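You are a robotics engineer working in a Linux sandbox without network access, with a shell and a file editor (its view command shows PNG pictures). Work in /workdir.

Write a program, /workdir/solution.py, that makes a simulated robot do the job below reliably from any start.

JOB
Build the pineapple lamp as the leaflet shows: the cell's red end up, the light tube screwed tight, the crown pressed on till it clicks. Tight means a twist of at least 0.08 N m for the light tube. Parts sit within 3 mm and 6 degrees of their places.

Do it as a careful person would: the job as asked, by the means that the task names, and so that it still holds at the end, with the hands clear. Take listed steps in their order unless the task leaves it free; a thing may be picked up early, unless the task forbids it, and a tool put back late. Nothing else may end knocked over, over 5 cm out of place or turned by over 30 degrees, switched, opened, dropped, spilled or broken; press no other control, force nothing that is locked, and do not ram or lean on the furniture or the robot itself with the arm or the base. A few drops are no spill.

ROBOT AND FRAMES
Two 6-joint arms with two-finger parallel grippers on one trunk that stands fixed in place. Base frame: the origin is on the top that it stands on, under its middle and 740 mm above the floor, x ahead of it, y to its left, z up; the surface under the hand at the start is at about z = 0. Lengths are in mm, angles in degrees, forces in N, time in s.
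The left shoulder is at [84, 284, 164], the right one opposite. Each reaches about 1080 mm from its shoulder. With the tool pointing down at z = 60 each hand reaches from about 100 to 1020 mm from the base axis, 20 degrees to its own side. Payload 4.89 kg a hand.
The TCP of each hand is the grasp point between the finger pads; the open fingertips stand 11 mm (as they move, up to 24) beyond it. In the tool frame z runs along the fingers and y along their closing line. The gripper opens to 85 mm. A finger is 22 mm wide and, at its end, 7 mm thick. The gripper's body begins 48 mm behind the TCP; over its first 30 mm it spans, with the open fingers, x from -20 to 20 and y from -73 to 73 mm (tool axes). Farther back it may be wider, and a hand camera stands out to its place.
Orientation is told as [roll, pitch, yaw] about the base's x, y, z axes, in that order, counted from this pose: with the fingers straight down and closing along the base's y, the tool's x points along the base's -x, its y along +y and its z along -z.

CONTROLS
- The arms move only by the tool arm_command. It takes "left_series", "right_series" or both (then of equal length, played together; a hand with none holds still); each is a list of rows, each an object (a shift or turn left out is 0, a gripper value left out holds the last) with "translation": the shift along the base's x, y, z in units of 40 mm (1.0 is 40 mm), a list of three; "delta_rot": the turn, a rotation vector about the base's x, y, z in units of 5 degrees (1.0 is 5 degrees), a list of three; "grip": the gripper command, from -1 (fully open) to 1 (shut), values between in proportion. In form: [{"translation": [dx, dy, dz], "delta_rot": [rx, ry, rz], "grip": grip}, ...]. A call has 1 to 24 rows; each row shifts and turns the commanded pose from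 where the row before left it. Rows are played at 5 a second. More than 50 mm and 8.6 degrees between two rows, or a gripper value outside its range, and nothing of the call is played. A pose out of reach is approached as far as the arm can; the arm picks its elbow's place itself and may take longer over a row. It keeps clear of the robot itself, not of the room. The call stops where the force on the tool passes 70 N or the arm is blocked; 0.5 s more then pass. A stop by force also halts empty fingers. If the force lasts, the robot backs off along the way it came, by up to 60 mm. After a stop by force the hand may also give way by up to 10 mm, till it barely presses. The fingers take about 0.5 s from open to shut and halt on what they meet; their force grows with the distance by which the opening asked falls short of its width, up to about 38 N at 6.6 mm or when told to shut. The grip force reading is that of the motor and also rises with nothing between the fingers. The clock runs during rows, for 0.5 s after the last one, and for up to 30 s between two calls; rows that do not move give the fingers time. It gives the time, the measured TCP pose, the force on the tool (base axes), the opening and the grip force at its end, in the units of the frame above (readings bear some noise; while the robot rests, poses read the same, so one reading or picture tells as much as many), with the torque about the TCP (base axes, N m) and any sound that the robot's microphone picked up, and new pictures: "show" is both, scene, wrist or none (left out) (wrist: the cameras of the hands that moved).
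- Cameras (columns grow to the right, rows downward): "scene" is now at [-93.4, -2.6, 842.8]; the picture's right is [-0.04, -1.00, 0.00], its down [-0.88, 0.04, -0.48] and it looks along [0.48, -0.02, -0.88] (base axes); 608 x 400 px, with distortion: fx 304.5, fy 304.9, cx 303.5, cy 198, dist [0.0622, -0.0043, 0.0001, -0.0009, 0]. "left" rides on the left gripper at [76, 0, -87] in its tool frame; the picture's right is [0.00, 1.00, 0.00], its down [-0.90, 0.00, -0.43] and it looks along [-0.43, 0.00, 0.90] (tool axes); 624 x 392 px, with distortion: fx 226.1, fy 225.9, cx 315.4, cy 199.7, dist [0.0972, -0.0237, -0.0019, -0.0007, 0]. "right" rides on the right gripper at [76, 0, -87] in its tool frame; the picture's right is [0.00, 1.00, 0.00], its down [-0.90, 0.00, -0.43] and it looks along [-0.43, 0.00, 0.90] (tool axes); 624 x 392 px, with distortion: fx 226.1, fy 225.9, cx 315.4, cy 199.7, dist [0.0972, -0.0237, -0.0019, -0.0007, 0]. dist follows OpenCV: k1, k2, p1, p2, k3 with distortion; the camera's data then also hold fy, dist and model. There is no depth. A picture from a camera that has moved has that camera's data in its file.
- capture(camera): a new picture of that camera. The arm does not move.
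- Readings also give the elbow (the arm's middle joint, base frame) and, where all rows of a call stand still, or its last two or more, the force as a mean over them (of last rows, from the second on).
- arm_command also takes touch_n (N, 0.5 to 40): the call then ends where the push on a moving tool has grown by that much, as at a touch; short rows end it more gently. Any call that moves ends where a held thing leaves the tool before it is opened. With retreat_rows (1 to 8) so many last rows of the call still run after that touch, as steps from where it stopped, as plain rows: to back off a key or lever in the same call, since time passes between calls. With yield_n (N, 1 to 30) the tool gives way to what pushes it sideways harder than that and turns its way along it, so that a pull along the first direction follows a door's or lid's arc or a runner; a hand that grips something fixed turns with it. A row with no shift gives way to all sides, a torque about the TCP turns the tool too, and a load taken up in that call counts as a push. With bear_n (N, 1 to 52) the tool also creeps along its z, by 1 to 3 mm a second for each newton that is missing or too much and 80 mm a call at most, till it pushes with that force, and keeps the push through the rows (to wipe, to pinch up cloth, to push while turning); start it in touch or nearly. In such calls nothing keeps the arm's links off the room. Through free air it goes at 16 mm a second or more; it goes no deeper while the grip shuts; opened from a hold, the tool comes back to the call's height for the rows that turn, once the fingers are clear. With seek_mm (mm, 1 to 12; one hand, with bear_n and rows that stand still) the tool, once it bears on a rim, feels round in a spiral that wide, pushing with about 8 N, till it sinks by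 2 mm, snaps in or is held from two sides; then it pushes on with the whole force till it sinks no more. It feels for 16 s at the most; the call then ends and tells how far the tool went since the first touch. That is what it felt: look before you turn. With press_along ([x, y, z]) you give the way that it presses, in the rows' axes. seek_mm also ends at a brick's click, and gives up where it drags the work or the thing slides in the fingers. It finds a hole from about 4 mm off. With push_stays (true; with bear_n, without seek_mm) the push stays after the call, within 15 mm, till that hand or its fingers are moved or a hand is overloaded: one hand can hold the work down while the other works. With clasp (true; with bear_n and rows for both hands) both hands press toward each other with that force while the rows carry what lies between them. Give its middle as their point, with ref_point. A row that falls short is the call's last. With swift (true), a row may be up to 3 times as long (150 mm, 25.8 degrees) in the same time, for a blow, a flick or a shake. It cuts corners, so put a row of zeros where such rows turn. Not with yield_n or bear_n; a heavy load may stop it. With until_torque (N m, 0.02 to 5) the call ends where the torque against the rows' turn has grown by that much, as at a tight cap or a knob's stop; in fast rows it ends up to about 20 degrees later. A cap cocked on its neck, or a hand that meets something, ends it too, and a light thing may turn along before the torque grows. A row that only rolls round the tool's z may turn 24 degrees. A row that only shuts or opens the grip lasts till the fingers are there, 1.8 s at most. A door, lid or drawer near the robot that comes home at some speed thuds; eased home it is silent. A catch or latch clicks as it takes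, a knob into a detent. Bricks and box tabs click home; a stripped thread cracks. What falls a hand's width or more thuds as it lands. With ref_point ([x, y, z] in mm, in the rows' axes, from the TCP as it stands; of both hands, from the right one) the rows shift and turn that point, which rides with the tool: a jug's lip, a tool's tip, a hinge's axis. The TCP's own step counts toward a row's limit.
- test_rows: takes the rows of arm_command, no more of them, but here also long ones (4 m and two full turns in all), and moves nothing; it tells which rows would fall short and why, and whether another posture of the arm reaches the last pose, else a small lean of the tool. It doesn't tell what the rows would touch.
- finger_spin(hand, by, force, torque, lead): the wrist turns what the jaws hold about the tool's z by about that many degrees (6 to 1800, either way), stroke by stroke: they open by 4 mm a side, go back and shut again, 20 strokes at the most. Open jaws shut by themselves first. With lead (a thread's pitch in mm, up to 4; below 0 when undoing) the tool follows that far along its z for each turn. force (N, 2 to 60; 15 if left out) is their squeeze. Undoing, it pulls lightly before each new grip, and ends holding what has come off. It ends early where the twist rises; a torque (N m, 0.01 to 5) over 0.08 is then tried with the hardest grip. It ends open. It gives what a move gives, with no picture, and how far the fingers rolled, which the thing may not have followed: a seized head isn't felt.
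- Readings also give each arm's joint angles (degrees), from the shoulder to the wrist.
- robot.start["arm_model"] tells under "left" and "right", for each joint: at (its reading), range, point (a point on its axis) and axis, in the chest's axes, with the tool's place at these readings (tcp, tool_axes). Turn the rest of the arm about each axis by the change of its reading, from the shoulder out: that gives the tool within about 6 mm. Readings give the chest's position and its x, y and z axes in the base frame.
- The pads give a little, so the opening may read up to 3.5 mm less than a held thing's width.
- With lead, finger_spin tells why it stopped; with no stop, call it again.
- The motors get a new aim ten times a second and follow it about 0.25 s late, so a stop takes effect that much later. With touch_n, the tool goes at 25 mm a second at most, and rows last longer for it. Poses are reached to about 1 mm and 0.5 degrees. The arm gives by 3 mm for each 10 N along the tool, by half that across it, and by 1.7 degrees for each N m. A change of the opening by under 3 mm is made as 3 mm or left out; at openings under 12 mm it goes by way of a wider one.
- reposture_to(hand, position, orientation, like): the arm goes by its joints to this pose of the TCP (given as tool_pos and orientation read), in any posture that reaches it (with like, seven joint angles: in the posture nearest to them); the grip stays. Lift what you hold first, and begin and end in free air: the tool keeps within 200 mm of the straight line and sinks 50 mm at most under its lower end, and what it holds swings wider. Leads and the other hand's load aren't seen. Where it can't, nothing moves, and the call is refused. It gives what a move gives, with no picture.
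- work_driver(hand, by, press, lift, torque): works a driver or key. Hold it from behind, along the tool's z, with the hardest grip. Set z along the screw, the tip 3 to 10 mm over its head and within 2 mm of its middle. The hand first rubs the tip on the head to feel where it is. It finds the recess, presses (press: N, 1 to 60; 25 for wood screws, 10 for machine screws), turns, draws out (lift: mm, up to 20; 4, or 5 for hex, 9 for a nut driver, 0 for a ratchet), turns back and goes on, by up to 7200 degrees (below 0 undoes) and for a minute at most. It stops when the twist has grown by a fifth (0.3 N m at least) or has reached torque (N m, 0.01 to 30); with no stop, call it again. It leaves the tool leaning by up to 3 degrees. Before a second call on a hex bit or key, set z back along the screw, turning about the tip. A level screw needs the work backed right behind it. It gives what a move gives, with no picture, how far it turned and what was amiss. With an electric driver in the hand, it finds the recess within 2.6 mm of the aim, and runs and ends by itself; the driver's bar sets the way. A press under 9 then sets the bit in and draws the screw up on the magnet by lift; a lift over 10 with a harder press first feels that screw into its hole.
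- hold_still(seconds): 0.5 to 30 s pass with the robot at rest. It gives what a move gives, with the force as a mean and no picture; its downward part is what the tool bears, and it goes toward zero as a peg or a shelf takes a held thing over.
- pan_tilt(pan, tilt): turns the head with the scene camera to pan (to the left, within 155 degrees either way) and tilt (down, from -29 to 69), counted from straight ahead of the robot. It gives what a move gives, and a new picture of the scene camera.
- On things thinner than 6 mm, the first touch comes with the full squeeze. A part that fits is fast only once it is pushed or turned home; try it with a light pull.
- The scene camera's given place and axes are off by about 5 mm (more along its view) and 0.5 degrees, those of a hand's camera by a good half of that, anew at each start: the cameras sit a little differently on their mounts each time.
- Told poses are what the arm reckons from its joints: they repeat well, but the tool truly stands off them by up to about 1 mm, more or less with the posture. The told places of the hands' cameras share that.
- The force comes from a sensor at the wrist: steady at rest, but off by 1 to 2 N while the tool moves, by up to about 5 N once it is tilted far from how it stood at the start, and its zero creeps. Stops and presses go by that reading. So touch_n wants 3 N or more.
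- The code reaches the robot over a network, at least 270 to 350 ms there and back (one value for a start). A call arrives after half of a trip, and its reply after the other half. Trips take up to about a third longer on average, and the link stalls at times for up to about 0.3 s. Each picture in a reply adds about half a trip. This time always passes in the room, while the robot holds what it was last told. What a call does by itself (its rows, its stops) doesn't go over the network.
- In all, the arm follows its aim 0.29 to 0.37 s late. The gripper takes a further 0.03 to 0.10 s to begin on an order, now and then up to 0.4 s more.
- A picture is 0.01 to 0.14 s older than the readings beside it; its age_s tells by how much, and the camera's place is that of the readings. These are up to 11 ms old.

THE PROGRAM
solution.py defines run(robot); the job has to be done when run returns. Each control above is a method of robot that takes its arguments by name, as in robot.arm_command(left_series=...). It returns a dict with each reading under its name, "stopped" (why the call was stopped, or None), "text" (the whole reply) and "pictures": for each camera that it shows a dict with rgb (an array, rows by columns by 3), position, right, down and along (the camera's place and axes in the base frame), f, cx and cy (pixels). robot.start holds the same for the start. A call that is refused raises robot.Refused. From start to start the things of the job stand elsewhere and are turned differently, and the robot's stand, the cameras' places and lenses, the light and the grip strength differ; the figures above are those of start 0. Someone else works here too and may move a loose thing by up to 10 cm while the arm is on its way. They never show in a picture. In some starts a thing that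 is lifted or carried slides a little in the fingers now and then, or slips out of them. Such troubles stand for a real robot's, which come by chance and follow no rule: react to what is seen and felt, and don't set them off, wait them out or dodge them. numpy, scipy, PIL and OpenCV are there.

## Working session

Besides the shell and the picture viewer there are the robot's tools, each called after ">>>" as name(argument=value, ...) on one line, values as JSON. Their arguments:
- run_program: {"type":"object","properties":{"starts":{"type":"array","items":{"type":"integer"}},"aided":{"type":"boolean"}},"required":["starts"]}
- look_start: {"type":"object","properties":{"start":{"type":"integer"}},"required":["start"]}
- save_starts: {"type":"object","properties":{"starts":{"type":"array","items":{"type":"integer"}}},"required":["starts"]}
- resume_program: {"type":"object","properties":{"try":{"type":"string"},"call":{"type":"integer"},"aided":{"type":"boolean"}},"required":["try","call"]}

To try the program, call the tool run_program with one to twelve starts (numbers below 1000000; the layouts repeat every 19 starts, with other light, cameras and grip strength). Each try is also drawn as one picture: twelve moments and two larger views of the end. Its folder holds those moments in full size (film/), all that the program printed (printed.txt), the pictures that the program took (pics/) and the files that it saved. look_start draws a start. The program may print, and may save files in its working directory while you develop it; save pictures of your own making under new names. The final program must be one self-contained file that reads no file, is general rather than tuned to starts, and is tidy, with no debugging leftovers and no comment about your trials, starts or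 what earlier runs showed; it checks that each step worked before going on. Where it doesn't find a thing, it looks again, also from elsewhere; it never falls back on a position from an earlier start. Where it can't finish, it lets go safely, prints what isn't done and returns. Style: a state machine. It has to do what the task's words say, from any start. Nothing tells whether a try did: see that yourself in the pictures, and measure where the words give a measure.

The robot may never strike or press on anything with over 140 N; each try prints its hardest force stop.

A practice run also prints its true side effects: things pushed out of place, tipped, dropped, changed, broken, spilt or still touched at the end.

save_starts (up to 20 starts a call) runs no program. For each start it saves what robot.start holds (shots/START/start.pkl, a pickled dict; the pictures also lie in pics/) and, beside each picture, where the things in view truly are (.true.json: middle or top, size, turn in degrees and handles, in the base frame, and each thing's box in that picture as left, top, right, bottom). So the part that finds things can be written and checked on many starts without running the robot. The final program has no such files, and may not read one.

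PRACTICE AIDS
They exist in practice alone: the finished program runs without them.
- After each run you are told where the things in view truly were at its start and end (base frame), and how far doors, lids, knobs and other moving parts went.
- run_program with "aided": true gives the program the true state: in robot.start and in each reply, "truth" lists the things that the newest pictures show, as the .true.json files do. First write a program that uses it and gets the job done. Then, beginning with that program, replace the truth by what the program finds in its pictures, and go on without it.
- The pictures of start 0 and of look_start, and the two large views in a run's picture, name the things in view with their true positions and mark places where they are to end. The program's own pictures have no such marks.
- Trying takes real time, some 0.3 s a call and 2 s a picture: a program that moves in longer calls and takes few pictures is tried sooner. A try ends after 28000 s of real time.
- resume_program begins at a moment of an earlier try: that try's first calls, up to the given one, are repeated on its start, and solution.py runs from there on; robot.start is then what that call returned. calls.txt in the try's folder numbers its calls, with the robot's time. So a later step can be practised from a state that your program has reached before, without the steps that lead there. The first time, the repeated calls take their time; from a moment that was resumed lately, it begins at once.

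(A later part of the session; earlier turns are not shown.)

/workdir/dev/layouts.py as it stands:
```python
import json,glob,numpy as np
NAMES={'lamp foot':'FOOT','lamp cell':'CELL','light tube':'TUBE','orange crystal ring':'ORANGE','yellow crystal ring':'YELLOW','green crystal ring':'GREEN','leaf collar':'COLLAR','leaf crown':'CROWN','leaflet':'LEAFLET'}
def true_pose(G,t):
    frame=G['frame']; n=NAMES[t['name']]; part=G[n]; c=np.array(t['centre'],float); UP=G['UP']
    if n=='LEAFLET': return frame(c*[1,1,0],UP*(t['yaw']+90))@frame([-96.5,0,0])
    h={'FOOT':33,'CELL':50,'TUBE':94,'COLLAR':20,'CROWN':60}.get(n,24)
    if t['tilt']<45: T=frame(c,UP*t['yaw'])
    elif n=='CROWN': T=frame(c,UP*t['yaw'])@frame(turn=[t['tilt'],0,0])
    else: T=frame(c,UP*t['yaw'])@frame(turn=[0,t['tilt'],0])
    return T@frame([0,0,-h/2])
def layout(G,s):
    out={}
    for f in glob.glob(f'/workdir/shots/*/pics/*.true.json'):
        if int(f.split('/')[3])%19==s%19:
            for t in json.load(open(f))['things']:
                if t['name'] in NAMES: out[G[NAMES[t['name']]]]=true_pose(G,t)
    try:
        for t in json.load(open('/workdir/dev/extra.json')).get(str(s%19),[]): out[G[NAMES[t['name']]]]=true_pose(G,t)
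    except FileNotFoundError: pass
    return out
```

```bash
cd /workdir/dev && cat src/c_body.py src/d_arm.py src/e_sight.py
```

```text
# ------------------------------------------------------------------------ the robot's body

SHOULDER = np.array([60.0, -420.0, 164.0])      # of the right arm; the left is its mirror image
UPPER_ARM, FOREARM, WRIST_OFFSET, WRIST_LINK, HAND = 425.0, 392.0, 134.0, 100.0, 242.0
JOINT_LOW = np.array([-165, -90, 12, -62, 18, -170])
JOINT_HIGH = np.array([165, 108, 161, 268, 162, 170])
FULL_OPENING = 85.0
BODY_MARGIN, MAST_MARGIN = 20.0, -6.0           # where the controller begins to refuse a pose
MAST = np.vstack([chain([-8, 0, 100], [-160, 0, 800], 22, 30), chain([45, 0, 90], [-100, 0, 90], 27, 8),
                  [-10, 0, 20, 53]])
NO_BALLS = np.zeros((0, 4))


def fingertip(opening):
    """How far the fingertips stand beyond the TCP."""
    return np.sqrt(57.15 ** 2 - (opening / 2 - 5.3) ** 2) - 32.7


def finger_balls(opening):
    gap, tip = opening / 2, fingertip(opening)
    quarter = np.array([[7.5, gap + 3.5, tip - 3.5, 4], [4, gap + 7, tip - 12, 7.5],
                        [4, gap + 7, tip - 22, 7.5], [4, gap + 7, tip - 32, 7.5],
                        [10, gap + 9, tip - 46, 9], [8, gap + 23, tip - 49, 10],
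                        [7, 42 + opening / 4, -52, 12], [8, 55 + opening / 12, -70 - opening / 8, 13]])
    return np.vstack([quarter * [x, y, 1, 1] for x in (-1, 1) for y in (-1, 1)])


def hand_balls(opening):
    """The gripper, its camera and the last wrist link, in the tool frame."""
    return np.vstack([finger_balls(opening), chain([0, -28, -70], [0, 28, -70], 22, 3),
                      [82, 0, -99, 24], [52, 0, -116, 12], chain([0, 0, -120], [0, 0, -260], 42, 5)])


def mirror(side):
    return np.array([1.0, -1.0 if side == "left" else 1.0, 1.0])


def parked(side):
    """The stance, swung outward and back, in which an arm is out of the way and of the view."""
    sign = mirror(side)[1]
    return np.array([-190, -770 * sign, 380, -140 * sign, 0])


def posture(side, stances):
    """Joint angles at each stance, and the balls of the arm's inner and outer links there."""
    stances = np.atleast_2d(stances)
    axes, flip = tool_axes(stances), mirror(side)
    tool_x, tool_z = axes[:, :, 0] * flip, axes[:, :, 2] * flip
    wrist = stances[:, :3] * flip - HAND * tool_z - SHOULDER
    swing = np.radians(heading(wrist.T)) - np.arcsin(np.minimum(1, WRIST_OFFSET / norm(wrist[:, :2])))
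    out = level(np.degrees(swing))
    inward = np.cross(UP, out)
    link = np.cross(tool_z, inward)
    link /= np.maximum(norm(link), 1e-6)[:, None]
    knee = wrist - WRIST_LINK * link
    far, high = dot(knee, out), knee[:, 2]
    bend = np.arccos(np.clip((far ** 2 + high ** 2 - UPPER_ARM ** 2 - FOREARM ** 2)
                             / (2 * UPPER_ARM * FOREARM), -1, 1))
    lift = np.arctan2(far, high) - np.arctan2(FOREARM * np.sin(bend), UPPER_ARM + FOREARM * np.cos(bend))
    joints = np.degrees(np.stack([
        swing, lift, bend, lift + bend + np.arctan2(link[:, 2], dot(link, out)),
        np.arccos(np.clip(dot(tool_z, inward), -1, 1)),
        np.arctan2(dot(np.cross(tool_x, link), tool_z), -dot(link, tool_x))], 1))
    upper = UPPER_ARM * (np.sin(lift)[:, None] * out + np.cos(lift)[:, None] * UP)

    def rods(*spans):
        return np.concatenate([
            np.dstack([(np.linspace(start, end, count, axis=1) + SHOULDER) * flip,
                       np.full((len(stances), count), radius)])
            for start, end, radius, count in spans], 1)

    inner = rods((0 * out - 110 * UP, 0 * out + 20 * UP, 66, 4), (40 * inward, 158 * inward, 62, 4),
                 (138 * inward + 0.12 * upper, 138 * inward + 0.9 * upper, 54, 8))
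    outer = rods((upper + 20 * inward, upper + 140 * inward, 66, 3),
                 (upper + 7 * inward, knee - 127 * inward, 42, 9),
                 (knee - 147 * inward, knee, 43, 5), (knee + 35 * link, wrist + 10 * link, 44, 3))
    return joints, inner, outer


def arm_balls(side, stance, opening):
    _, inner, outer = posture(side, stance)
    return np.vstack([inner[0], outer[0], carried(tool_pose(stance), hand_balls(opening))])


def unwound(side, stances):
    """The stances with the whole turns added to their yaws that match the last joint's angle."""
    stances = np.array(stances, float, ndmin=2)
    joints = posture(side, stances)[0]
    natural = (joints[:, 0] - joints[:, 5]) * mirror(side)[1]
    stances[:, 3] = natural + wrap(stances[:, 3] - natural)
    return stances


# ---------------------------------------------------------------------------- room to move

STANCE_SCALE = np.array([1, 1, 1, 1.5, 4])      # about how far the hand sweeps for each unit
TRAVEL_HEIGHT = 56.0                            # over every loose part
TRAVEL_ROOM = 14.0


def span(a, b):
    return norm((a - b) * STANCE_SCALE)


def between(a, b, spacing=10.0):
    return np.linspace(a, b, int(span(a, b) / spacing) + 2)


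def swing(side, start, goal):
    """Waypoints between two stances on an arc round the shoulder."""
    flip = mirror(side)
    ends = [stance[:3] * flip - SHOULDER for stance in (start, goal)]
    count = int(abs(heading(ends[1]) - heading(ends[0])) / 50) + 3
    way = np.linspace(start, goal, count)
    radii = np.maximum(np.linspace(*(norm(end[:2]) for end in ends), count), 340)
    way[:, :2] = ((SHOULDER + radii[:, None] * level(np.linspace(*map(heading, ends), count))) * flip)[:, :2]
    return list(way[1:-1])


class Space:
    """The room that one arm has, with a given opening and load, while the other is parked."""

    def __init__(self, side, opening, things, leaflet, load=NO_BALLS):
        other = "left" if side == "right" else "right"
        self.side = side
        self.tool = np.vstack([hand_balls(opening), load])
        self.obstacles = np.vstack([things, MAST + [0, 0, 0, MAST_MARGIN],
                                    arm_balls(other, parked(other), FULL_OPENING) + [0, 0, 0, BODY_MARGIN]])
        self.to_leaflet = np.linalg.inv(leaflet)
        self.wall = leaflet[0, 3] + 200

    def measure(self, stances):
        """For each stance, the room around the arm and the height of its lowest point."""
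        stances = np.atleast_2d(stances)
        joints, inner, outer = posture(self.side, stances)
        tool = stances[:, None, :3] + self.tool[:, :3] @ tool_axes(stances).transpose(0, 2, 1)
        centres = np.concatenate([outer[..., :3], tool], 1)
        radii = np.r_[outer[0, :, 3], self.tool[:, 3]]
        x, y, z = np.moveaxis(apply(self.to_leaflet, centres), -1, 0)
        gaps = np.min([np.max([0.454 * z - 0.891 * x, np.abs(y) - 210, z - 265], 0) - 8,
                       self.wall - centres[..., 0],
                       np.where(radii > 20, centres[..., 2], np.inf),
                       [distance_to(self.obstacles, points) for points in centres]], 0)
        past_forearm = np.s_[:, 12:]
        own = [distance_to(links, points) for links, points in zip(inner, centres[past_forearm])]
        gaps[past_forearm] = np.minimum(gaps[past_forearm], np.array(own) - BODY_MARGIN)
        off_base_axis = norm(outer[:, -1, :2] - inner[:, 0, :2]) > 1.5 * WRIST_OFFSET
        in_range = off_base_axis & ((joints > JOINT_LOW) & (joints < JOINT_HIGH)).all(1)
        return np.where(in_range, (gaps - radii).min(1), -np.inf), (centres[..., 2] - radii).min(1)

    def room(self, stances, lifts=(0,)):
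        """The least room of each stance and of those that lie by the lifts above it."""
        stances = np.atleast_2d(stances)
        least = np.full(len(stances), np.inf)
        for lift in lifts:
            left = least > 0
            if left.any():
                least[left] = np.minimum(least[left], self.measure(raised(stances[left], lift))[0])
        return least

    def route(self, start, goal):
        """Waypoints from one stance to another, or None. The way may be tight near a tight end."""
        rooms, heights = self.measure([start, goal])
        floor = min(TRAVEL_HEIGHT, heights.min() - 1)

        def free(*stops):
            for a, b in zip(stops, stops[1:]):
                way = between(a, b)
                room, height = self.measure(way)
                wanted = np.minimum(rooms[0] + 0.1 * span(way, start), rooms[1] + 0.1 * span(way, goal))
                if (room < np.minimum(TRAVEL_ROOM, wanted - 2)).any() or (height < floor).any():
                    return False
            return True

        if free(start, goal):
            return [goal]
        for extra, detour in product((0, 40, 90, 160), ([], swing(self.side, start, goal))):
            top = max(start[2], goal[2]) + extra
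            way = [*(raised(stop, top - stop[2]) for stop in (start, *detour, goal)), goal]
            if free(start, *way):
                return straightened([start, *way], free)
        way = grow_trees(start, goal, free)
        return way and straightened(way, free)


def grow_trees(start, goal, free):
    """Joins two stances by growing a random tree from each."""
    dice = np.random.default_rng(0)
    low = np.minimum(np.minimum(start, goal), [60, -200, 120, start[3] - 90, -30])
    high = np.maximum(np.maximum(start, goal), [480, 200, 400, start[3] + 90, 30])
    trees = [[[start]], [[goal]]]
    for turn in range(500):
        tree, other = trees[turn % 2], trees[1 - turn % 2]
        target = dice.uniform(low, high)
        branch = min(tree, key=lambda way: span(way[-1], target))
        node = branch[-1] + (target - branch[-1]) * min(1, dice.uniform(40, 250) / span(branch[-1], target))
        if free(branch[-1], node):
            tree.append(branch + [node])
            meeting = min(other, key=lambda way: span(way[-1], node))
            if free(node, meeting[-1]):
                way = tree[-1] + meeting[::-1]
                return way[::-1] if turn % 2 else way
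    return None


def straightened(way, free):
    """The waypoints after the first, without those that a straight move can skip."""
    kept, at = [], 0
    while at < len(way) - 1:
        at = next(k for k in range(len(way) - 1, at, -1) if k == at + 1 or free(way[at], way[k]))
        kept.append(way[at])
    return kept


# --------------------------------------------------------------------------- moving an arm

MOST_ROWS = 24
GIVE = 0.3      # how far the arm gives for each newton


class Arm:
    """Turns stances into rows and keeps track of the commanded pose."""

    def __init__(self, robot, side):
        self.robot, self.side = robot, side
        self.reply = robot.start
        self.aim = self.pose
        self.mount = np.eye(4)      # correction of the hand camera's told pose
        self.calibrated = False
        self.clicked = False        # whether a snap was heard since the fingers last moved

    def reading(self, name):
        return np.array(self.reply[f"{self.side}_{name}"], float)

    @property
    def pose(self):
        pose = frame(self.reading("tool_pos"))
        turn = Rotation.from_euler("xyz", self.reading("orientation"), degrees=True)
        pose[:3, :3] = turn.as_matrix() @ TOOL_DOWN
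        return pose

    @property
    def stance(self):
        """The commanded pose as a stance."""
        yaw = heading(self.aim[:3, 1]) - 90
        lean = np.degrees(np.arctan2(self.aim[2, 0], -self.aim[2, 2]))
        return unwound(self.side, [*self.aim[:3, 3], yaw, lean])[0]

    @property
    def opening(self):
        return float(self.reading("opening"))

    @property
    def push(self):
        return self.reading("contact_force")[2]

    @property
    def twist(self):
        return self.reading("ft_torque")[2]

    def rows_along(self, way, step, turn, rest):
        """Pairs of a row and the commanded pose after it, straight from stance to stance."""
        rows, start, before = [], self.stance, self.aim
        for stance in way:
            change = stance - start
            count = int(max(norm(change[:3]) / step, norm(change[3:]) / turn)) + 1
            for pose in map(tool_pose, np.linspace(start, stance, count + 1)[1:]):
                spin = Rotation.from_matrix(pose[:3, :3] @ before[:3, :3].T).as_rotvec(degrees=True)
                shift = pose[:3, 3] - before[:3, 3]
                rows.append(({"translation": (shift / 40).tolist(), "delta_rot": (spin / 5).tolist()}, pose))
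                before = pose
            rows += [({}, before)] * rest
            start = stance
        return rows

    def play(self, rows, **options):
        """Plays rows; tells whether a touch or torque asked for in the options ended them."""
        for first in range(0, len(rows), MOST_ROWS):
            series, poses = zip(*rows[first:first + MOST_ROWS])
            start, end = self.aim[:3, 3], poses[-1][:3, 3]
            self.reply = self.robot.arm_command(**{f"{self.side}_series": list(series)}, **options)
            self.clicked |= any(word in str(self.reply.get("heard")) for word in ("snap", "click"))
            why = self.reply["stopped"] or ("out of reach" in self.reply["text"] and "out of reach")
            if not why:
                self.aim = poses[-1]
                continue
            self.aim = self.pose
            if "on the row's line" in why and norm(end - start) > 0:
                way = (end - start) / norm(end - start)
                self.aim = min(poses, key=lambda pose: norm(pose[:3, 3] - self.pose[:3, 3])).copy()
                self.aim[:3, 3] = start + way * dot(self.pose[:3, 3] - start, way)
            if "asked" not in why:
                raise Setback(f"the {self.side} arm stopped: {why}")
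            return True
        return False

    def move(self, *way, step=46.0, turn=8.2, rest=1, **options):
        return self.play(self.rows_along(way, step, turn, rest), **options)

    def can_move(self, *way):
        """Asks the controller whether it would get along a way."""
        stretch = max(1, len(self.rows_along(way, 20, 8, 0)) / (MOST_ROWS - len(way)))
        rows = [row for row, _ in self.rows_along(way, 20 * stretch, 8 * stretch, 0)]
        return "fall short" not in self.robot.test_rows(**{f"{self.side}_series": rows})["text"]

    def feel(self, stance, step=3.0):
        """Moves gently toward a stance; tells whether something was touched on the way."""
        return self.move(stance, step=step, touch_n=5)

    def bearing(self, force):
        """The stance at which the hand would press down with a given force."""
        return raised(self.stance, (self.push - force) * GIVE)

    def grip(self, opening):
        self.clicked = False
        if abs(opening - self.opening) > 1:
            self.play([({"grip": 1 - 2 * min(opening, FULL_OPENING) / FULL_OPENING}, self.aim)])

    def rest(self, rows=3):
        self.play([({}, self.aim)] * rows)

    def trim(self):
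        """In free air, keeps the commanded pose on record within the arm's play of the measured one."""
        pose, self.aim = self.pose, self.aim.copy()
        self.aim[:3, 3] = pose[:3, 3] + np.clip(self.aim[:3, 3] - pose[:3, 3], -0.7, 0.7)
        off = Rotation.from_matrix(self.aim[:3, :3] @ pose[:3, :3].T).as_rotvec(degrees=True)
        self.aim[:3, :3] = frame(turn=np.clip(off, -0.15, 0.15))[:3, :3] @ pose[:3, :3]


# ---------------------------------------------------------------------------------- seeing

class View:
    """A picture with its camera's geometry. Colours are relative to the table's."""

    def __init__(self, picture, robot_balls, mount=np.eye(4)):
        told = frame(picture["position"])
        told[:3, :3] = np.transpose([picture[axis] for axis in ("right", "down", "along")])
        self.pose = told @ mount
        self.focal = np.array([picture["f"], picture.get("fy", picture["f"])])
        self.centre = np.array([picture["cx"], picture["cy"]])
        self.distortion = np.array(picture.get("dist", np.zeros(5)), float)
        self.size = np.array(picture["rgb"].shape[1::-1])
        self.robot = robot_balls[norm(robot_balls[:, :3] - self.eye) > robot_balls[:, 3] + 25]
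        cloth = np.array([[x, y, 0] for x in range(-100, 500, 15) for y in range(-450, 450, 15)])
        column, row = self.project(cloth[self.sees(cloth)]).astype(int).T
        rgb = picture["rgb"].astype(np.float32) + 1
        samples = rgb[row, column] if len(row) > 20 else rgb.reshape(-1, 3)
        tint = np.median(samples / samples.mean(1, keepdims=True), 0)
        self.rgb = rgb / (tint * np.median(samples))

    @property
    def eye(self):
        return self.pose[:3, 3]

    def project(self, points, mount=np.eye(4)):
        camera = self.pose @ mount
        local = (points - camera[:3, 3]) @ camera[:3, :3]
        x, y = (local[:, :2] / np.maximum(local[:, 2:], 10)).T
        k1, k2, p1, p2, k3 = self.distortion
        rr = np.minimum(x * x + y * y, 4)
        gain = 1 + rr * (k1 + rr * (k2 + rr * k3)) + 2 * (p1 * y + p2 * x)
        return np.c_[x * gain + p2 * rr, y * gain + p1 * rr] * self.focal + self.centre

    def point_at(self, pixel, height):
        """Where a pixel's ray meets a level plane; far away if it does not."""
        ideal = cv2.undistortPoints(((pixel - self.centre) / self.focal)[None], np.eye(3), self.distortion)
        ray = self.pose[:3, :3] @ np.r_[ideal.ravel(), 1]
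        return self.eye + ray * abs(self.eye[2] - height) / max(-ray[2], 1e-3)

    def sees(self, points, blockers=NO_BALLS):
        """Which points lie in the picture with neither the robot nor the blockers before them."""
        pixels, rays = self.project(points), points - self.eye
        balls = np.vstack([self.robot, blockers])
        offsets, lengths = balls[:, :3] - self.eye, norm(rays)[:, None]
        along = rays / lengths @ offsets.T
        hit = (dot(offsets, offsets) - along ** 2 < balls[:, 3] ** 2) & (along > 0) & (along < lengths)
        inside = ((pixels > 2) & (pixels < self.size - 3)).all(1) & (rays @ self.pose[:3, 2] > 10)
        return inside & ~hit.any(1)
```

```bash
cd /workdir/dev && cat src/g_plan.py
```

```text
# -------------------------------------------------------------------------------- planning

YAWS = np.arange(0.0, 360.0, 15.0)
LEANS = (0, 45, -45, 35, -35, 20, -20, 55)
HOVER = 66.0            # over a grasp or a place on the table
OVER_MOUTH = 14.0       # between a held part and the top of the lamp
LEAST_ROOM, GOOD_ROOM, AMPLE_ROOM = 1.0, 10.0, 24.0
WORK_MIDDLE = np.array([310.0, 0.0, 0.0])   # where both arms have the most freedom


class Purpose(Enum):
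    FIT = auto()        # put the part on the lamp
    TURN = auto()       # tip it toward upright and set it down
    SHIFT = auto()      # set it down where it is easier to take


class Grasp:
    def __init__(self, arm, purpose, stance, pose):
        self.arm, self.purpose, self.stance = arm, purpose, stance
        self.held = np.linalg.inv(tool_pose(stance)) @ pose     # the part's pose in the tool frame

    @property
    def turn(self):
        """The change of lean that would bring the part upright."""
        return wrap(upright_lean(self.held) - self.stance[4])

    @property
    def end_lean(self):
        """The lean with which the part is put down; one that is upside down goes on its side first."""
        if self.purpose is Purpose.SHIFT:
            return self.stance[4]
        return self.stance[4] + (self.turn if abs(self.turn) < 135 else -90)

    @property
    def askew(self):
        """Whether the closing fingers would swivel the part."""
        return abs(self.held[1, 2]) > 0.2

    def suits(self, part):
        if self.purpose is Purpose.SHIFT or self.askew:
            return self.purpose is Purpose.SHIFT
        if self.purpose is Purpose.FIT:
            return abs(self.turn) < 135 and part.leans[0] - 3 < self.end_lean < part.leans[1] + 3
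        return abs(self.turn) > 45 and -48 < self.end_lean < 58


def grasp_stances(part, pose, lean):
    """The stances with a given lean in which the pads close across a resting part's axis."""
    if on_its_side(pose):
        yaws = heading(pose[:3, 2]) + np.array([0, 180, -25, 25, 155, 205])
    else:
        yaws = heading(pose[:3, 1]) + np.arange(0, 360, part.whorl) if part.whorl else YAWS
    point, angle = apply(pose, UP * part.hold), np.radians(abs(lean))
    finger_corner = part.reach * np.cos(angle) + 11 * np.sin(angle)
    point[2] = max(point[2], part.floor(pose) + finger_corner + 2.5)
    return stances_at(point, UP * (fingertip(part.width) - part.reach), yaws, lean)


def over_lamp(part, seated):
    return raised(seated, part.mouth - part.seat + OVER_MOUTH)


def stood_back(stance):
    """The stance moved so far that the held part does not hide what lies below it."""
    return stance + np.r_[(35 + stance[4]) * level(stance[3]), 0, 0]


class Planner:
    """Chooses stances for looking, grasping, setting down and fitting."""

    def __init__(self, arms, table):
        self.arms, self.table = arms, table     # the builder comes first
        self.refused = []                       # stances that the controller would not take

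    def space(self, arm, opening, without=(), load=NO_BALLS):
        return Space(arm.side, opening, self.table.balls(without), self.table.leaflet, load)

    def ranked(self, space, stances, lifts=(0,), least=LEAST_ROOM):
        """Pairs of merit and stance for the stances that have room, the best first."""
        if len(stances) == 0:
            return []
        stances = unwound(space.side, stances)
        room = space.room(stances, lifts)
        for side, stance in self.refused:
            if side == space.side:
                room[span(stances * [1, 1, 0, 1, 1], stance * [1, 1, 0, 1, 1]) < 20] = 0
        merit = (np.minimum(room, AMPLE_ROOM) - 0.03 * np.abs(posture(space.side, stances)[0][:, 5])
                 - 0.1 * np.abs(stances[:, 4]))
        return [(merit[k], stances[k]) for k in np.argsort(-merit) if room[k] > least]

    def lookouts(self, arm, point, lean=0, distance=100):
        """Stances from which the hand camera has a free view of a point."""
        stances = stances_at(point, UP * distance, YAWS, lean)
        space = self.space(arm, FULL_OPENING)
        stances = stances[space.measure(stances)[1] > TRAVEL_HEIGHT]
        return [stance for _, stance in self.ranked(space, stances, least=GOOD_ROOM)]

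    def seatings(self, arm, part, held):
        """Stances that hold a part in its place in the lamp."""
        seat = self.table.poses[FOOT][:3, 3] + UP * part.seat
        space = self.space(arm, part.gape, (part, *self.table.lamp))
        stances = stances_at(seat, held[:3, 3], YAWS, upright_lean(held))
        lifts = np.linspace(0, part.mouth - part.seat + HOVER, 4)
        return [stance for _, stance in self.ranked(space, stances, lifts)
                if space.room(stood_back(over_lamp(part, stance)))[0] > LEAST_ROOM]

    def choose_builder(self):
        """Puts first the arm that has the most ways to fit the part for which it has the fewest."""
        def merit(arm):
            ways = []
            for part in ORDER:
                held = np.linalg.inv(tool_pose(grasp_stances(part, np.eye(4), part.leans[0])[0]))
                ways.append(len(self.seatings(arm, part, held)))
            return min(ways) + np.mean(ways)
        self.arms.sort(key=merit, reverse=True)

    def grasps(self, part, pose, purpose, least):
        """The grasps of a resting part that serve a purpose, the best first."""
        found = []
        stances = np.vstack([grasp_stances(part, pose, lean) for lean in LEANS])
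        stances = stances[[Grasp(None, purpose, stance, pose).suits(part) for stance in stances]]
        for arm in self.arms[:1] if purpose is Purpose.FIT else self.arms:
            space = self.space(arm, part.gape, (part,))
            for merit, stance in self.ranked(space, stances, (0, HOVER / 2, HOVER), least):
                grasp = Grasp(arm, purpose, stance, pose)
                found.append((merit + 8 * (arm is self.arms[0]) - 20 * grasp.askew, grasp))
        return [grasp for _, grasp in sorted(found, key=lambda pair: -pair[0])]

    def free_spots(self, part):
        """Spots on the table with room for a part, the handiest first."""
        spots = WORK_MIDDLE + np.array([[x, y, 0] for x in range(-120, 161, 40) for y in range(-240, 241, 40)])
        room = np.minimum(distance_to(self.table.balls((part,)) * [1, 1, 0, 1], spots),
                          -apply(np.linalg.inv(self.table.leaflet), spots)[:, 0])
        room -= max(part.radius, part.height / 2)
        merit = np.minimum(room, 50) - 0.15 * norm(spots - WORK_MIDDLE)
        return [spots[k] for k in np.argsort(-merit) if room[k] > 8]

    def put_stance(self, part, grasp):
        """A stance that sets the part down nearer to being fitted than it was, or None."""
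        space = self.space(grasp.arm, part.gape, (part,))
        for spot in self.free_spots(part)[:20]:
            stances = stances_at(spot, part.middle(grasp.held), YAWS[::2], grasp.end_lean)
            stances = raised(stances, -part.floor(tool_pose(stances[0]) @ grasp.held))
            for _, stance in self.ranked(space, stances, (0, HOVER), GOOD_ROOM):
                if any(self.grasps(part, tool_pose(stance) @ grasp.held, purpose, GOOD_ROOM + 6)
                       for purpose in (Purpose.FIT, Purpose.TURN)):
                    return stance
        return None

    def choose_grasp(self, part):
        """The most direct way to get a part onto the lamp; a tight one only if there is no other."""
        for least, purpose in product((GOOD_ROOM, LEAST_ROOM), Purpose):
            for grasp in self.grasps(part, self.table.poses[part], purpose, least)[:4]:
                if (self.seatings(grasp.arm, part, grasp.held) if purpose is Purpose.FIT
                        else self.put_stance(part, grasp) is not None):
                    return grasp
        self.refused.clear()
        raise Setback(f"there is no room to take the {part.name}")

    def stroke(self, arm):
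        """The least and the most yaw through which the hand can spin where it stands."""
        space = self.space(arm, TUBE.gape, (TUBE, *self.table.lamp))
        ends = []
        for sign in (-1, 1):
            stances = arm.stance + np.outer(sign * np.arange(0, 145, 5), [0, 0, 0, 1, 0])
            room = space.room(stances)
            ends.append(stances[np.cumprod(room >= min(room[0], TRAVEL_ROOM)).sum() - 1, 3])
        return ends
```

```bash
cd /workdir/dev && cat src/h_job.py
```

```text
# --------------------------------------------------------------------------------- the job

PITCH = 2.0             # of the tube's thread
THREAD_LENGTH = 6.0
TIGHT = 0.17            # twist to which the tube is turned; the job asks for 0.08
BEARING = 8.0           # pressing down on the tube keeps the foot from turning along
SEAT_TOLERANCE = 2.5
MOST_SETBACKS = 8       # for each part
MOST_STEPS = 600


def screwed(stance, angle):
    """A stance turned clockwise down the tube's thread."""
    return stance - np.array([0, 0, PITCH * angle / 360, angle, 0])


class State(Enum):
    CLEAR = auto()      # take both arms out of the head camera's view
    SURVEY = auto()     # map the table with the head camera
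    CALIBRATE = auto()  # find how the builder's camera truly sits on its hand
    FIND = auto()       # locate the next part with a hand camera
    PICK = auto()       # choose a grasp and take the part
    SET_DOWN = auto()   # put it where, or how, it can be taken for fitting
    ALIGN = auto()      # carry it over the lamp and measure both
    INSERT = auto()     # lower it into its place
    SCREW = auto()      # turn the tube tight
    PRESS = auto()      # push a part home
    RELEASE = auto()
    VERIFY = auto()     # see that the part sits in its place
    REGRIP = auto()     # take hold again of a part that sits too high
    RECOVER = auto()
    FINISH = auto()
    GIVE_UP = auto()
    END = auto()


class Job:
    """The state machine. Each state has a method of its name, which returns the next state."""

    def __init__(self, robot):
        self.robot = robot
        self.arms = [Arm(robot, "left"), Arm(robot, "right")]
        self.table = Table()
        self.planner = Planner(self.arms, self.table)
        self.arm = self.arms[0]     # the only arm that may be out of its parking place
        self.grasp = None           # while a part is held
        self.seated = None          # the stance that holds the part in its place, once it is on the lamp
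        self.setbacks = Counter()

    @property
    def part(self):
        return next((part for part in ORDER if part not in self.table.lamp), None)

    def run(self):
        state = State.CLEAR
        for step in range(MOST_STEPS + 2):
            if state is State.END:
                break
            state = self.step(State.GIVE_UP if step == MOST_STEPS else state)

    def step(self, state):
        try:
            return getattr(self, state.name.lower())()
        except (Setback, self.robot.Refused) as trouble:
            if isinstance(trouble, NoWay) and len(self.planner.refused) % 8:
                return state
            print(f"{state.name}: {trouble}")
            self.setbacks[self.part] += 1
            return State.RECOVER if self.setbacks[self.part] <= MOST_SETBACKS else State.GIVE_UP

    # Helpers

    def travel(self, goal, *onward):
        """Goes round all obstacles to a goal, provided that the arm could go on from there."""
        arm, load, without = self.arm, NO_BALLS, ()
        if span(arm.stance, goal) < 2:
            return
        if self.grasp:
            load, without = carried(self.grasp.held, self.part.balls), (self.part,)
        way = self.planner.space(arm, arm.opening, without, load).route(arm.stance, goal)
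        if way is None or not arm.can_move(*way, *onward):
            self.planner.refused.append((arm.side, goal))
            raise NoWay(f"the {arm.side} arm cannot get there")
        arm.move(*way)
        arm.trim()

    def park(self):
        self.travel(parked(self.arm.side))

    def use(self, arm):
        if arm is not self.arm:
            self.park()
            self.arm = arm
        return arm

    def view(self, camera=None):
        """A new picture, by default from the working hand."""
        picture = self.robot.capture(camera=camera or self.arm.side)["pictures"][camera or self.arm.side]
        return View(picture, self.arms, None if camera else self.arm)

    def look_at(self, point, leans=(0, -20, 20)):
        """A close picture of a point from whichever hand can take one, or None."""
        for arm in self.arms:
            for lean in leans:
                for stance in self.planner.lookouts(arm, point, lean)[:1]:
                    self.use(arm)
                    self.travel(stance)
                    arm.grip(FULL_OPENING)
                    return self.view()
        return None

    def check_hold(self):
        if abs(self.arm.opening - self.part.width) > 3.5:
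            raise Setback(f"the {self.part.name} is not between the pads")

    def let_go(self, lift=HOVER):
        self.arm.grip(self.part.gape)
        self.grasp = None
        self.arm.move(raised(self.arm.stance, lift), step=20)

    def gap(self):
        """How far the held part is above its seat."""
        return self.arm.pose[2, 3] - self.seated[2]

    # States

    def clear(self):
        for arm in self.arms:
            place = parked(arm.side)
            high = raised(arm.stance, place[2] - arm.stance[2])
            arm.move(high, *swing(arm.side, high, place), place)
        return State.SURVEY

    def survey(self):
        if self.table.leaflet is not None:
            self.park()
        for pan in (0, 25, -25):
            picture = self.robot.pan_tilt(pan=pan, tilt=65)["pictures"]["scene"]
            if self.table.survey(View(picture, self.arms), self.part if self.grasp else None):
                break
        else:
            raise Setback("the leaflet and the lamp's foot are not both in view")
        if not self.arms[0].calibrated:
            return State.CALIBRATE
        if self.grasp:
            return State.ALIGN if self.grasp.purpose is Purpose.FIT else State.SET_DOWN
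        return State.FIND if self.seated is None else State.VERIFY

    def calibrate(self):
        self.planner.choose_builder()
        arm, views, taken = self.use(self.arms[0]), [], []
        for lean, distance in ((0, 140), (0, 60), (30, 80), (0, 60), (-20, 90), (0, 60)):
            stances = self.planner.lookouts(arm, FOOT.middle(self.table.poses[FOOT]), lean, distance)
            if stances:
                stance = max(stances, key=lambda new: min([100, *(abs(wrap(new[3] - old[3]))
                                                                  for old in taken if old[4] == lean)]))
                self.travel(stance)
                taken.append(stance)
                views.append(self.view())
                self.table.locate(views[-1], FOOT)
        arm.mount = self.table.camera_mount(views)
        arm.calibrated = True
        return State.FIND

    def find(self):
        for point in self.table.places_to_look(self.part):
            view = self.look_at(point)
            if view and self.part in self.table.update(view):
                self.table.locate(view, self.part)
                return State.PICK
        raise Setback(f"the {self.part.name} is nowhere to be seen")

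    def pick(self):
        part = self.part
        grasp = self.planner.choose_grasp(part)
        arm = self.use(grasp.arm)
        arm.grip(part.gape)
        self.travel(raised(grasp.stance, HOVER), grasp.stance)
        pose = self.table.locate(self.view(), part)
        stance = min(unwound(arm.side, grasp_stances(part, pose, grasp.stance[4])),
                     key=lambda new: span(new, grasp.stance))
        if span(stance, grasp.stance) > 12 or self.planner.space(arm, part.gape, (part,)).room(stance)[0] < 0:
            return State.PICK
        arm.move(raised(stance, HOVER - 20), rest=0)
        if arm.feel(stance, step=5):
            raise Setback(f"the fingers met something on the way to the {part.name}")
        arm.grip(0)
        self.check_hold()
        grasp.held = self.table.taken(self.view(), part, arm.pose)
        self.grasp = grasp
        arm.move(raised(stance, HOVER), step=20, rest=0)
        self.check_hold()
        return State.ALIGN if grasp.purpose is Purpose.FIT else State.SET_DOWN

    def set_down(self):
        arm, part, grasp = self.arm, self.part, self.grasp
        stance = self.planner.put_stance(part, grasp)
        if stance is None:
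            raise Setback(f"there is no room to set the {part.name} down")
        self.travel(raised(stance, HOVER), stance)
        self.check_hold()
        view, before = self.view(), grasp.end_lean
        self.table.update(view, part)
        grasp.held = self.table.in_hand(view, part, arm.pose, grasp.held)
        if abs(grasp.end_lean - before) > 3 or self.planner.space(arm, part.gape, (part,)).room(stance)[0] < 0:
            return State.SET_DOWN
        if not (arm.feel(raised(stance, 8), step=5) or arm.feel(raised(stance, -5), step=2)):
            raise Setback(f"the {part.name} did not meet the table")
        self.table.poses[part] = arm.pose @ grasp.held
        self.let_go()
        return State.FIND

    def align(self):
        arm, part, grasp = self.arm, self.part, self.grasp
        seatings = self.planner.seatings(arm, part, grasp.held)
        if not seatings:
            raise Setback(f"there is no room to fit the {part.name}")
        above = over_lamp(part, seatings[0])
        self.travel(stood_back(above), above, seatings[0])
        self.check_hold()
        view = self.view()
        grasp.held = self.table.in_hand(view, part, arm.pose, grasp.held)
        seat = self.table.locate(view, FOOT)[:3, 3] + UP * part.seat
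        stance = stances_at(seat, grasp.held[:3, 3], [seatings[0][3]], upright_lean(grasp.held))[0]
        if span(stance, seatings[0]) > 20:
            return State.ALIGN
        self.seated = stance
        return State.INSERT

    def insert(self):
        arm, part, aim = self.arm, self.part, self.seated
        entered = THREAD_LENGTH + 1.5 if part is TUBE else (part.mouth - part.seat) / 3
        height = part.mouth - part.seat + OVER_MOUTH
        for shift in np.vstack([np.zeros(3), circle(1.2, 0, 6), circle(2.4, 0, 10)]):
            self.seated = aim + np.r_[shift, 0, 0]
            arm.move(raised(self.seated, height), step=20)
            arm.feel(raised(self.seated, -4))
            self.check_hold()
            if self.gap() < entered:
                return State.SCREW if part is TUBE else State.PRESS
            height = self.gap() + 3
            arm.move(raised(self.seated, height), rest=0)
        raise Setback(f"the {part.name} does not go in")

    def screw(self):
        arm, turned = self.arm, 0.0
        low, high = self.planner.stroke(arm)
        top = raised(self.seated, self.gap())
        arm.rest()
        slack = arm.twist
        while turned < 360 * THREAD_LENGTH / PITCH + 720:
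            stroke = arm.stance[3] - low
            arm.move(arm.bearing(BEARING), step=2, rest=0)
            if arm.move(screwed(arm.stance, stroke), turn=12, rest=0, until_torque=0.08):
                arm.move(arm.bearing(BEARING), step=2, rest=0)
                for _ in range(min(20, int((arm.stance[3] - low) / 2))):
                    arm.move(screwed(arm.bearing(BEARING), 2), rest=2)
                    if arm.twist - slack > TIGHT:
                        return State.RELEASE
            turned += max(stroke - (arm.stance[3] - low), 60)
            arm.grip(TUBE.gape)
            arm.move(raised(arm.stance, BEARING * GIVE), rest=0)
            arm.trim()
            arm.move(np.r_[top[:2], top[2] - min(THREAD_LENGTH, PITCH * turned / 360), high, top[4]], turn=22)
            arm.grip(0)
            self.check_hold()
        raise Setback("the light tube does not come tight")

    def press(self):
        arm, part = self.arm, self.part
        most = 55 if part is CROWN else 30
        while arm.push < most and arm.stance[2] > self.seated[2] - 0.4 * most:
            home = arm.clicked if part is CROWN else self.gap() < 1 and arm.push > 5
            if home:
                return State.RELEASE
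            arm.move(raised(arm.stance, -1.5))
            self.check_hold()
        if part is CROWN:
            raise Setback("the leaf crown did not click")
        return State.RELEASE

    def release(self):
        arm, part = self.arm, self.part
        if arm.push > 2 * BEARING:
            arm.move(arm.bearing(2))
        self.table.poses[part] = self.table.poses[FOOT] @ frame(UP * part.seat)
        self.let_go(part.mouth - part.seat + HOVER)
        return State.VERIFY

    def verify(self):
        part = self.part
        view = self.look_at(self.table.poses[FOOT][:3, 3] + UP * (part.seat + part.height), (-25, 0, 20))
        if view is None:
            raise Setback("no hand camera can see the lamp")
        error = self.table.seat_error(view, part)
        if error is None:
            self.seated = None
            raise Setback(f"the {part.name} is not on the lamp")
        if error > SEAT_TOLERANCE:
            return State.REGRIP
        print(f"The {part.name} is fitted.")
        self.table.lamp.append(part)
        self.seated = None
        self.planner.refused.clear()
        return State.FIND if self.part else State.FINISH

    def regrip(self):
        raise Setback("regrip")

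    def recover(self):
        arm = self.arm
        arm.rest()
        if self.grasp and abs(arm.opening - self.part.width) > 3.5:
            self.grasp = None
        if not self.grasp and self.part:
            arm.grip(self.part.gape)
        arm.move(raised(arm.stance, max(0, min(120, 220 - arm.stance[2]))), step=15)
        return State.SURVEY

    def finish(self):
        self.park()
        print("The lamp is built.")
        return State.END

    def give_up(self):
        print("Not done: " + ", ".join(part.name for part in ORDER if part not in self.table.lamp))
        return State.END


def run(robot):
    Job(robot).run()
```

```bash
cd /workdir/dev && cat harness.py oracle_stub.py data.py vm.py ed.py; ls /workdir /workdir/runs 2>/dev/null | head -60
```

```text
# ---- development harness
import pickle, time, traceback
np.set_printoptions(precision=2,suppress=True,linewidth=200)
TRUTH={}; VIEWS=[]; CALLS=[0]; LOG=[None]
NAMES={'lamp foot':'FOOT','lamp cell':'CELL','light tube':'TUBE','orange crystal ring':'ORANGE','yellow crystal ring':'YELLOW','green crystal ring':'GREEN','leaf collar':'COLLAR','leaf crown':'CROWN','leaflet':'LEAFLET'}
def log(*a): print(*a,file=LOG[0],flush=True)
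def true_pose(t):
    n=NAMES[t['name']]; c=np.array(t['centre'],float)
    if n=='LEAFLET': return frame(c*[1,1,0],UP*(t['yaw']+90))@frame([-96.5,0,0])
    h={'FOOT':33,'CELL':50,'TUBE':94,'COLLAR':20,'CROWN':60}.get(n,24)
    if t['tilt']<45: T=frame(c,UP*t['yaw'])
    elif n=='CROWN': T=frame(c,UP*t['yaw'])@frame(turn=[t['tilt'],0,0])
    else: T=frame(c,UP*t['yaw'])@frame(turn=[0,t['tilt'],0])
    return T@frame([0,0,-h/2])
def tp(part):
    for k,v in NAMES.items():
        if globals()[v] is part and k in TRUTH: return true_pose(TRUTH[k])
class Spy:
    def __init__(s,r):
        s._r=r; s.start=r.start; s.Refused=r.Refused; s._truth(r.start)
    def _truth(s,r):
        for t in r.get('truth') or []:
            o=TRUTH.get(t['name'])
            if t['name'] in NAMES and (o is None or norm(np.subtract(o['centre'],t['centre']))>1.5 or abs(o['tilt']-t['tilt'])>1): log('      truth',t['name'],t['centre'],t['yaw'],t['tilt'],t['foot_top_z'])
            TRUTH[t['name']]=t
    def __getattr__(s,n):
        f=getattr(s._r,n)
        def g(**k):
            CALLS[0]+=1; r=f(**k); s._truth(r)
            if n=='arm_command':
                h='left' if 'left_series' in k else 'right'; rows=k[h+'_series']
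                log(f'   {CALLS[0]} t{r["time_s"]:.0f} {h[0]} n{len(rows)}',*[f'{a}={b}' for a,b in k.items() if 'series' not in a],r[h+'_tool_pos'],r[h+'_orientation'],'F',r[h+'_contact_force'],'T',r[h+'_ft_torque'],'o',r[h+'_opening'],r[h+'_grip_force'],r.get('heard') or '',(r['stopped'] or '')[:110])
            elif n=='test_rows' and 'fall short' in r['text']: log('   test',r['text'][:400])
            return r
        return g
_step=Job.step
def step(self,state):
    log('==',state.name,self.part and self.part.name,f'cpu {time.process_time():.0f}')
    out=_step(self,state)
    if out in (State.RECOVER,State.GIVE_UP): log('!! setback')
    return out
Job.step=step
def run(robot):
    LOG[0]=open('log.txt','w'); t=time.time()
    try: Job(Spy(robot)).run()
    except Exception: print(traceback.format_exc()[-1200:])
    print(f'calls {CALLS[0]} real {time.time()-t:.0f} cpu {time.process_time():.0f}')
class View:
    def __init__(self, picture, arms, hand=None):
        self.picture=picture; self.hand=hand and hand.side
        self.arms={a.side:(a.stance,a.pose,a.opening) for a in arms}
        self.truth=dict(TRUTH); self.id=len(VIEWS); VIEWS.append(self); self.call=CALLS[0]
    def save(self,tag,**more):
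        pickle.dump(dict(self.__dict__,tag=tag,**more),open(f'v{self.id:03d}.pkl','wb'))
class Table:
    def __init__(self):
        self.poses={}; self.lamp=[FOOT]; self.leaflet=None
    def balls(self,without=()):
        return np.vstack([NO_BALLS]+[carried(T,p.balls) for p,T in self.poses.items() if p not in without])
    def note(self,view,tag,part=None,**k): view.save(tag,part=part and part.name,lamp=[p.name for p in self.lamp],**k)
    def sync(self):
        for p in PARTS:
            if tp(p) is not None: self.poses[p]=tp(p)
        self.poses[FOOT]=frame(self.poses[FOOT][:3,3]*[1,1,0])
    def survey(self,view,held):
        self.note(view,'survey'); self.sync(); self.leaflet=tp(LEAFLET); return True
    def update(self,view,held=None):
        self.sync(); return list(self.poses)
    def locate(self,view,part):
        if not hasattr(view,'done'): self.note(view,'locate',part)
        self.sync(); return self.poses[part]
    def camera_mount(self,views): return np.eye(4)
    def places_to_look(self,part): return [part.middle(self.poses[part])] if part in self.poses else [np.array([350,y,15.]) for y in (380,-380)]
    def held(self,part,tool):
        H=np.linalg.inv(tool)@tp(part); H[1,3]=0; return H
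    def taken(self,view,part,tool):
        self.note(view,'taken',part); return self.held(part,tool)
    def in_hand(self,view,part,tool,held):
        view.done=1; self.note(view,'in_hand',part,held=held); H=self.held(part,tool)
        log('slip',part.name,H[:3,3]-held[:3,3],upright_lean(H)-upright_lean(held))
        return H if norm(H[:3,3]-held[:3,3])>2 or abs(upright_lean(H)-upright_lean(held))>2 else held
    def seat_error(self,view,part):
        self.note(view,'verify',part); self.sync(); d=self.poses[part][:3,3]-self.poses[FOOT][:3,3]
        log('seat',part.name,d)
        return None if norm(d[:2])>6 else d[2]-part.seat

import sys,glob,pickle,time,json
sys.path.insert(0,'/workdir/dev')
for f in sorted(glob.glob('/workdir/dev/src/*.py'))+['/workdir/dev/harness.py']: exec(compile(open(f).read(),f,'exec'))
import layouts
def records(g):
    for f in sorted(f for x in g.split(',') for f in glob.glob('/workdir/runs/'+x+'/v*.pkl')):
        d=pickle.load(open(f,'rb')); d['run']=f.split('/')[-2]; yield d
def part_of(n): return next(p for p in PARTS if p.name==n)
def truths(d): return {globals()[NAMES[k]]:true_pose(t) for k,t in d['truth'].items() if k in NAMES}
def view_of(d,mount=np.eye(4)):
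    return View(d['picture'],np.vstack([arm_balls(s,a[0],a[2]) for s,a in d['arms'].items()]),mount)
def shot(s):
    class R: start=pickle.load(open(f'/workdir/shots/{s}/start.pkl','rb'))
    arms=[Arm(R,x) for x in('left','right')]
    return R.start,np.vstack([arm_balls(a.side,a.stance,a.opening) for a in arms]),layouts.layout(globals(),s)
SHOTS=sorted(int(f.split('/')[-1]) for f in glob.glob('/workdir/shots/*'))
def montage(ims,cols,f='/workdir/v/m.png'):
    ims=list(ims)
    while len(ims)%cols: ims.append(ims[0]*0)
    cv2.imwrite(f,np.vstack([np.hstack(ims[i:i+cols]) for i in range(0,len(ims),cols)]))
import sys,glob,pickle,cv2,numpy as np
# vm.py glob cols scale [filter expr] [crop]
fs=sorted(f for g in sys.argv[1].split(',') for f in glob.glob('/workdir/runs/'+g+('' if g.endswith('pkl') else '/v*.pkl'))); cols=int(sys.argv[2]); sc=float(sys.argv[3]); ims=[]
for f in fs:
    d=pickle.load(open(f,'rb'))
    if len(sys.argv)>4 and not eval(sys.argv[4],{},d): continue
    im=d['picture']['rgb'][...,::-1]
    if d['hand']: im=im[::-1,::-1]
    im=cv2.resize(im,(624,392))
    if len(sys.argv)>5: a=list(map(int,sys.argv[5].split(','))); im=im[a[1]:a[3],a[0]:a[2]]
    im=cv2.resize((255*(im/255.)**.75).astype(np.uint8),None,fx=sc,fy=sc,interpolation=cv2.INTER_CUBIC if sc>1 else cv2.INTER_AREA)
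    cv2.putText(im,f"{f.split('/')[-2].replace('_start','/')} {d['id']} {d['tag']} {d['part']}",(3,12),0,.4,(0,255,255),1); ims.append(im)
while len(ims)%cols: ims.append(ims[0]*0)
cv2.imwrite('/workdir/v/m.png',np.vstack([np.hstack(ims[i:i+cols]) for i in range(0,len(ims),cols)])); print(len(ims))
import glob
def path(f): return f if '/' in f else glob.glob('/workdir/dev/src/'+f+'_*.py')[0]
def sub(f,a,b):
    f=path(f); s=open(f).read(); assert a in s,(f,a); open(f,'w').write(s.replace(a,b))
def cut(f,a,b,new):
    f=path(f); s=open(f).read(); i=s.index(a); j=s.index(b,i) if b else len(s); open(f,'w').write(s[:i]+new+s[j:])
/workdir:
dev
pics
runs
shots
solution.py
start0
v

/workdir/runs:
002_start0
003_start0
004_start0
005_start0
006_start0
007_start0
008_start0
009_start0
010_start0
011_start0
012_start0
013_start0
013_start10
014_start10
014_start22
014_start24
014_start26
014_start30
014_start37
```

```bash
cd /workdir/dev && cat layouts.py; cat extra.json; echo; for d in /workdir/runs/01[34]*; do echo $d $(ls $d/v*.pkl | wc -l); done; python vm.py '014_start22' 4 0.75 'id<20'; cat /workdir/shots/1/pics/*scene*.true.json | head -c 2500
```

```text
import json,glob,numpy as np
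NAMES={'lamp foot':'FOOT','lamp cell':'CELL','light tube':'TUBE','orange crystal ring':'ORANGE','yellow crystal ring':'YELLOW','green crystal ring':'GREEN','leaf collar':'COLLAR','leaf crown':'CROWN','leaflet':'LEAFLET'}
def true_pose(G,t):
    frame=G['frame']; n=NAMES[t['name']]; part=G[n]; c=np.array(t['centre'],float); UP=G['UP']
    if n=='LEAFLET': return frame(c*[1,1,0],UP*(t['yaw']+90))@frame([-96.5,0,0])
    h={'FOOT':33,'CELL':50,'TUBE':94,'COLLAR':20,'CROWN':60}.get(n,24)
    if t['tilt']<45: T=frame(c,UP*t['yaw'])
    elif n=='CROWN': T=frame(c,UP*t['yaw'])@frame(turn=[t['tilt'],0,0])
    else: T=frame(c,UP*t['yaw'])@frame(turn=[0,t['tilt'],0])
    return T@frame([0,0,-h/2])
def layout(G,s):
    out={}
    for f in glob.glob(f'/workdir/shots/*/pics/*.true.json'):
        if int(f.split('/')[3])%19==s%19:
            for t in json.load(open(f))['things']:
                if t['name'] in NAMES: out[G[NAMES[t['name']]]]=true_pose(G,t)
    try:
        for t in json.load(open('/workdir/dev/extra.json')).get(str(s%19),[]): out[G[NAMES[t['name']]]]=true_pose(G,t)
    except FileNotFoundError: pass
    return out
{"3": [{"name": "lamp cell", "centre": [65.0, 275.0, 25.0], "size": [18.0, 18.0, 50.0], "yaw": -38.0, "tilt": 0, "foot_top_z": [0.0, 50.0]}], "5": [{"name": "orange crystal ring", "centre": [168.0, -327.0, 12.0], "size": [56.0, 56.0, 24.0], "yaw": 14.0, "tilt": 0, "foot_top_z": [0.0, 24.0]}], "7": [{"name": "light tube", "centre": [188.0, 305.0, 15.0], "size": [30.0, 30.0, 94.0], "yaw": -132.0, "tilt": 90, "foot_top_z": [0.0, 31.0]}], "11": [{"name": "light tube", "centre": [218.0, 378.0, 15.0], "size": [30.0, 30.0, 94.0], "yaw": 65.0, "tilt": 90, "foot_top_z": [0.0, 31.0]}], "18": [{"name": "leaf collar", "centre": [164.0, 320.0, 10.0], "size": [60.0, 60.0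, 20.0], "yaw": 56.0, "tilt": 0, "foot_top_z": [0.0, 20.0]}]}
/workdir/runs/013_start0 46
/workdir/runs/013_start10 9
/workdir/runs/014_start10 54
/workdir/runs/014_start22 50
/workdir/runs/014_start24 54
/workdir/runs/014_start26 50
/workdir/runs/014_start30 29
/workdir/runs/014_start37 54
20
{"time_s": 0.0, "things": [{"name": "lamp foot", "centre": [172.0, 205.0, 17.0], "size": [92.0, 92.0, 33.0], "yaw": -100.0, "tilt": 0, "foot_top_z": [0.0, 33.0], "box": [236, 213, 269, 244]}, {"name": "lamp cell", "centre": [292.0, 6.0, 25.0], "size": [18.0, 18.0, 50.0], "yaw": -111.0, "tilt": 0, "foot_top_z": [0.0, 50.0], "box": [320, 192, 327, 204]}, {"name": "orange crystal ring", "centre": [386.0, 15.0, 12.0], "size": [56.0, 56.0, 24.0], "yaw": -165.0, "tilt": 0, "foot_top_z": [0.0, 24.0], "box": [315, 165, 332, 181]}, {"name": "yellow crystal ring", "centre": [197.0, 21.0, 12.0], "size": [58.0, 58.0, 24.0], "yaw": -154.0, "tilt": 0, "foot_top_z": [0.0, 24.0], "box": [305, 218, 325, 238]}, {"name": "green crystal ring", "centre": [347.0, 104.0, 12.0], "size": [55.0, 55.0, 24.0], "yaw": 46.0, "tilt": 0, "foot_top_z": [0.0, 24.0], "box": [286, 173, 303, 191]}, {"name": "leaf collar", "centre": [402.0, 256.0, 10.0], "size": [60.0, 60.0, 20.0], "yaw": -89.0, "tilt": 0, "foot_top_z": [0.0, 20.0], "box": [243, 153, 260, 169]}, {"name": "light tube", "centre": [275.0, -167.0, 15.0], "size": [30.0, 30.0, 94.0], "yaw": -174.0, "tilt": 90, "foot_top_z": [0.0, 31.0], "box": [373, 195, 385, 226]}, {"name": "leaf crown", "centre": [420.0, -233.0, 15.0], "size": [40.0, 35.0, 60.0], "yaw": 148.0, "tilt": 84, "foot_top_z": [-6.0, 35.0], "box": [392, 164, 411, 180]}, {"name": "leaflet", "centre": [632.0, 85.0, 133.0], "size": [420.0, 193.0, 265.0], "yaw": -97.0, "tilt": 0, "foot_top_z": [0.0, 265.0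], "box": [247, 23, 387, 148]}, {"name": "sealed bead pot", "centre": [710.0, 410.0, 39.0], "size": [62.0, 62.0, 78.0], "yaw": -90.0, "tilt": 0, "foot_top_z": [0.0, 78.0], "box": [214, 67, 235, 96]}, {"name": "sealed bead pot", "centre": [690.0, 500.0, 39.0], "size": [62.0, 62.0, 78.0], "yaw": -90.0, "tilt": 0, "foot_top_z": [0.0, 78.0], "box": [188, 68, 212, 97]}, {"name": "sealed bead pot", "centre": [700.0, -460.0, 39.0], "size": [62.0, 62.0, 78.0], "yaw": -90.0, "tilt": 0, "foot_top_z": [0.0, 78.0], "box": [455, 91, 485, 119]}]}
```

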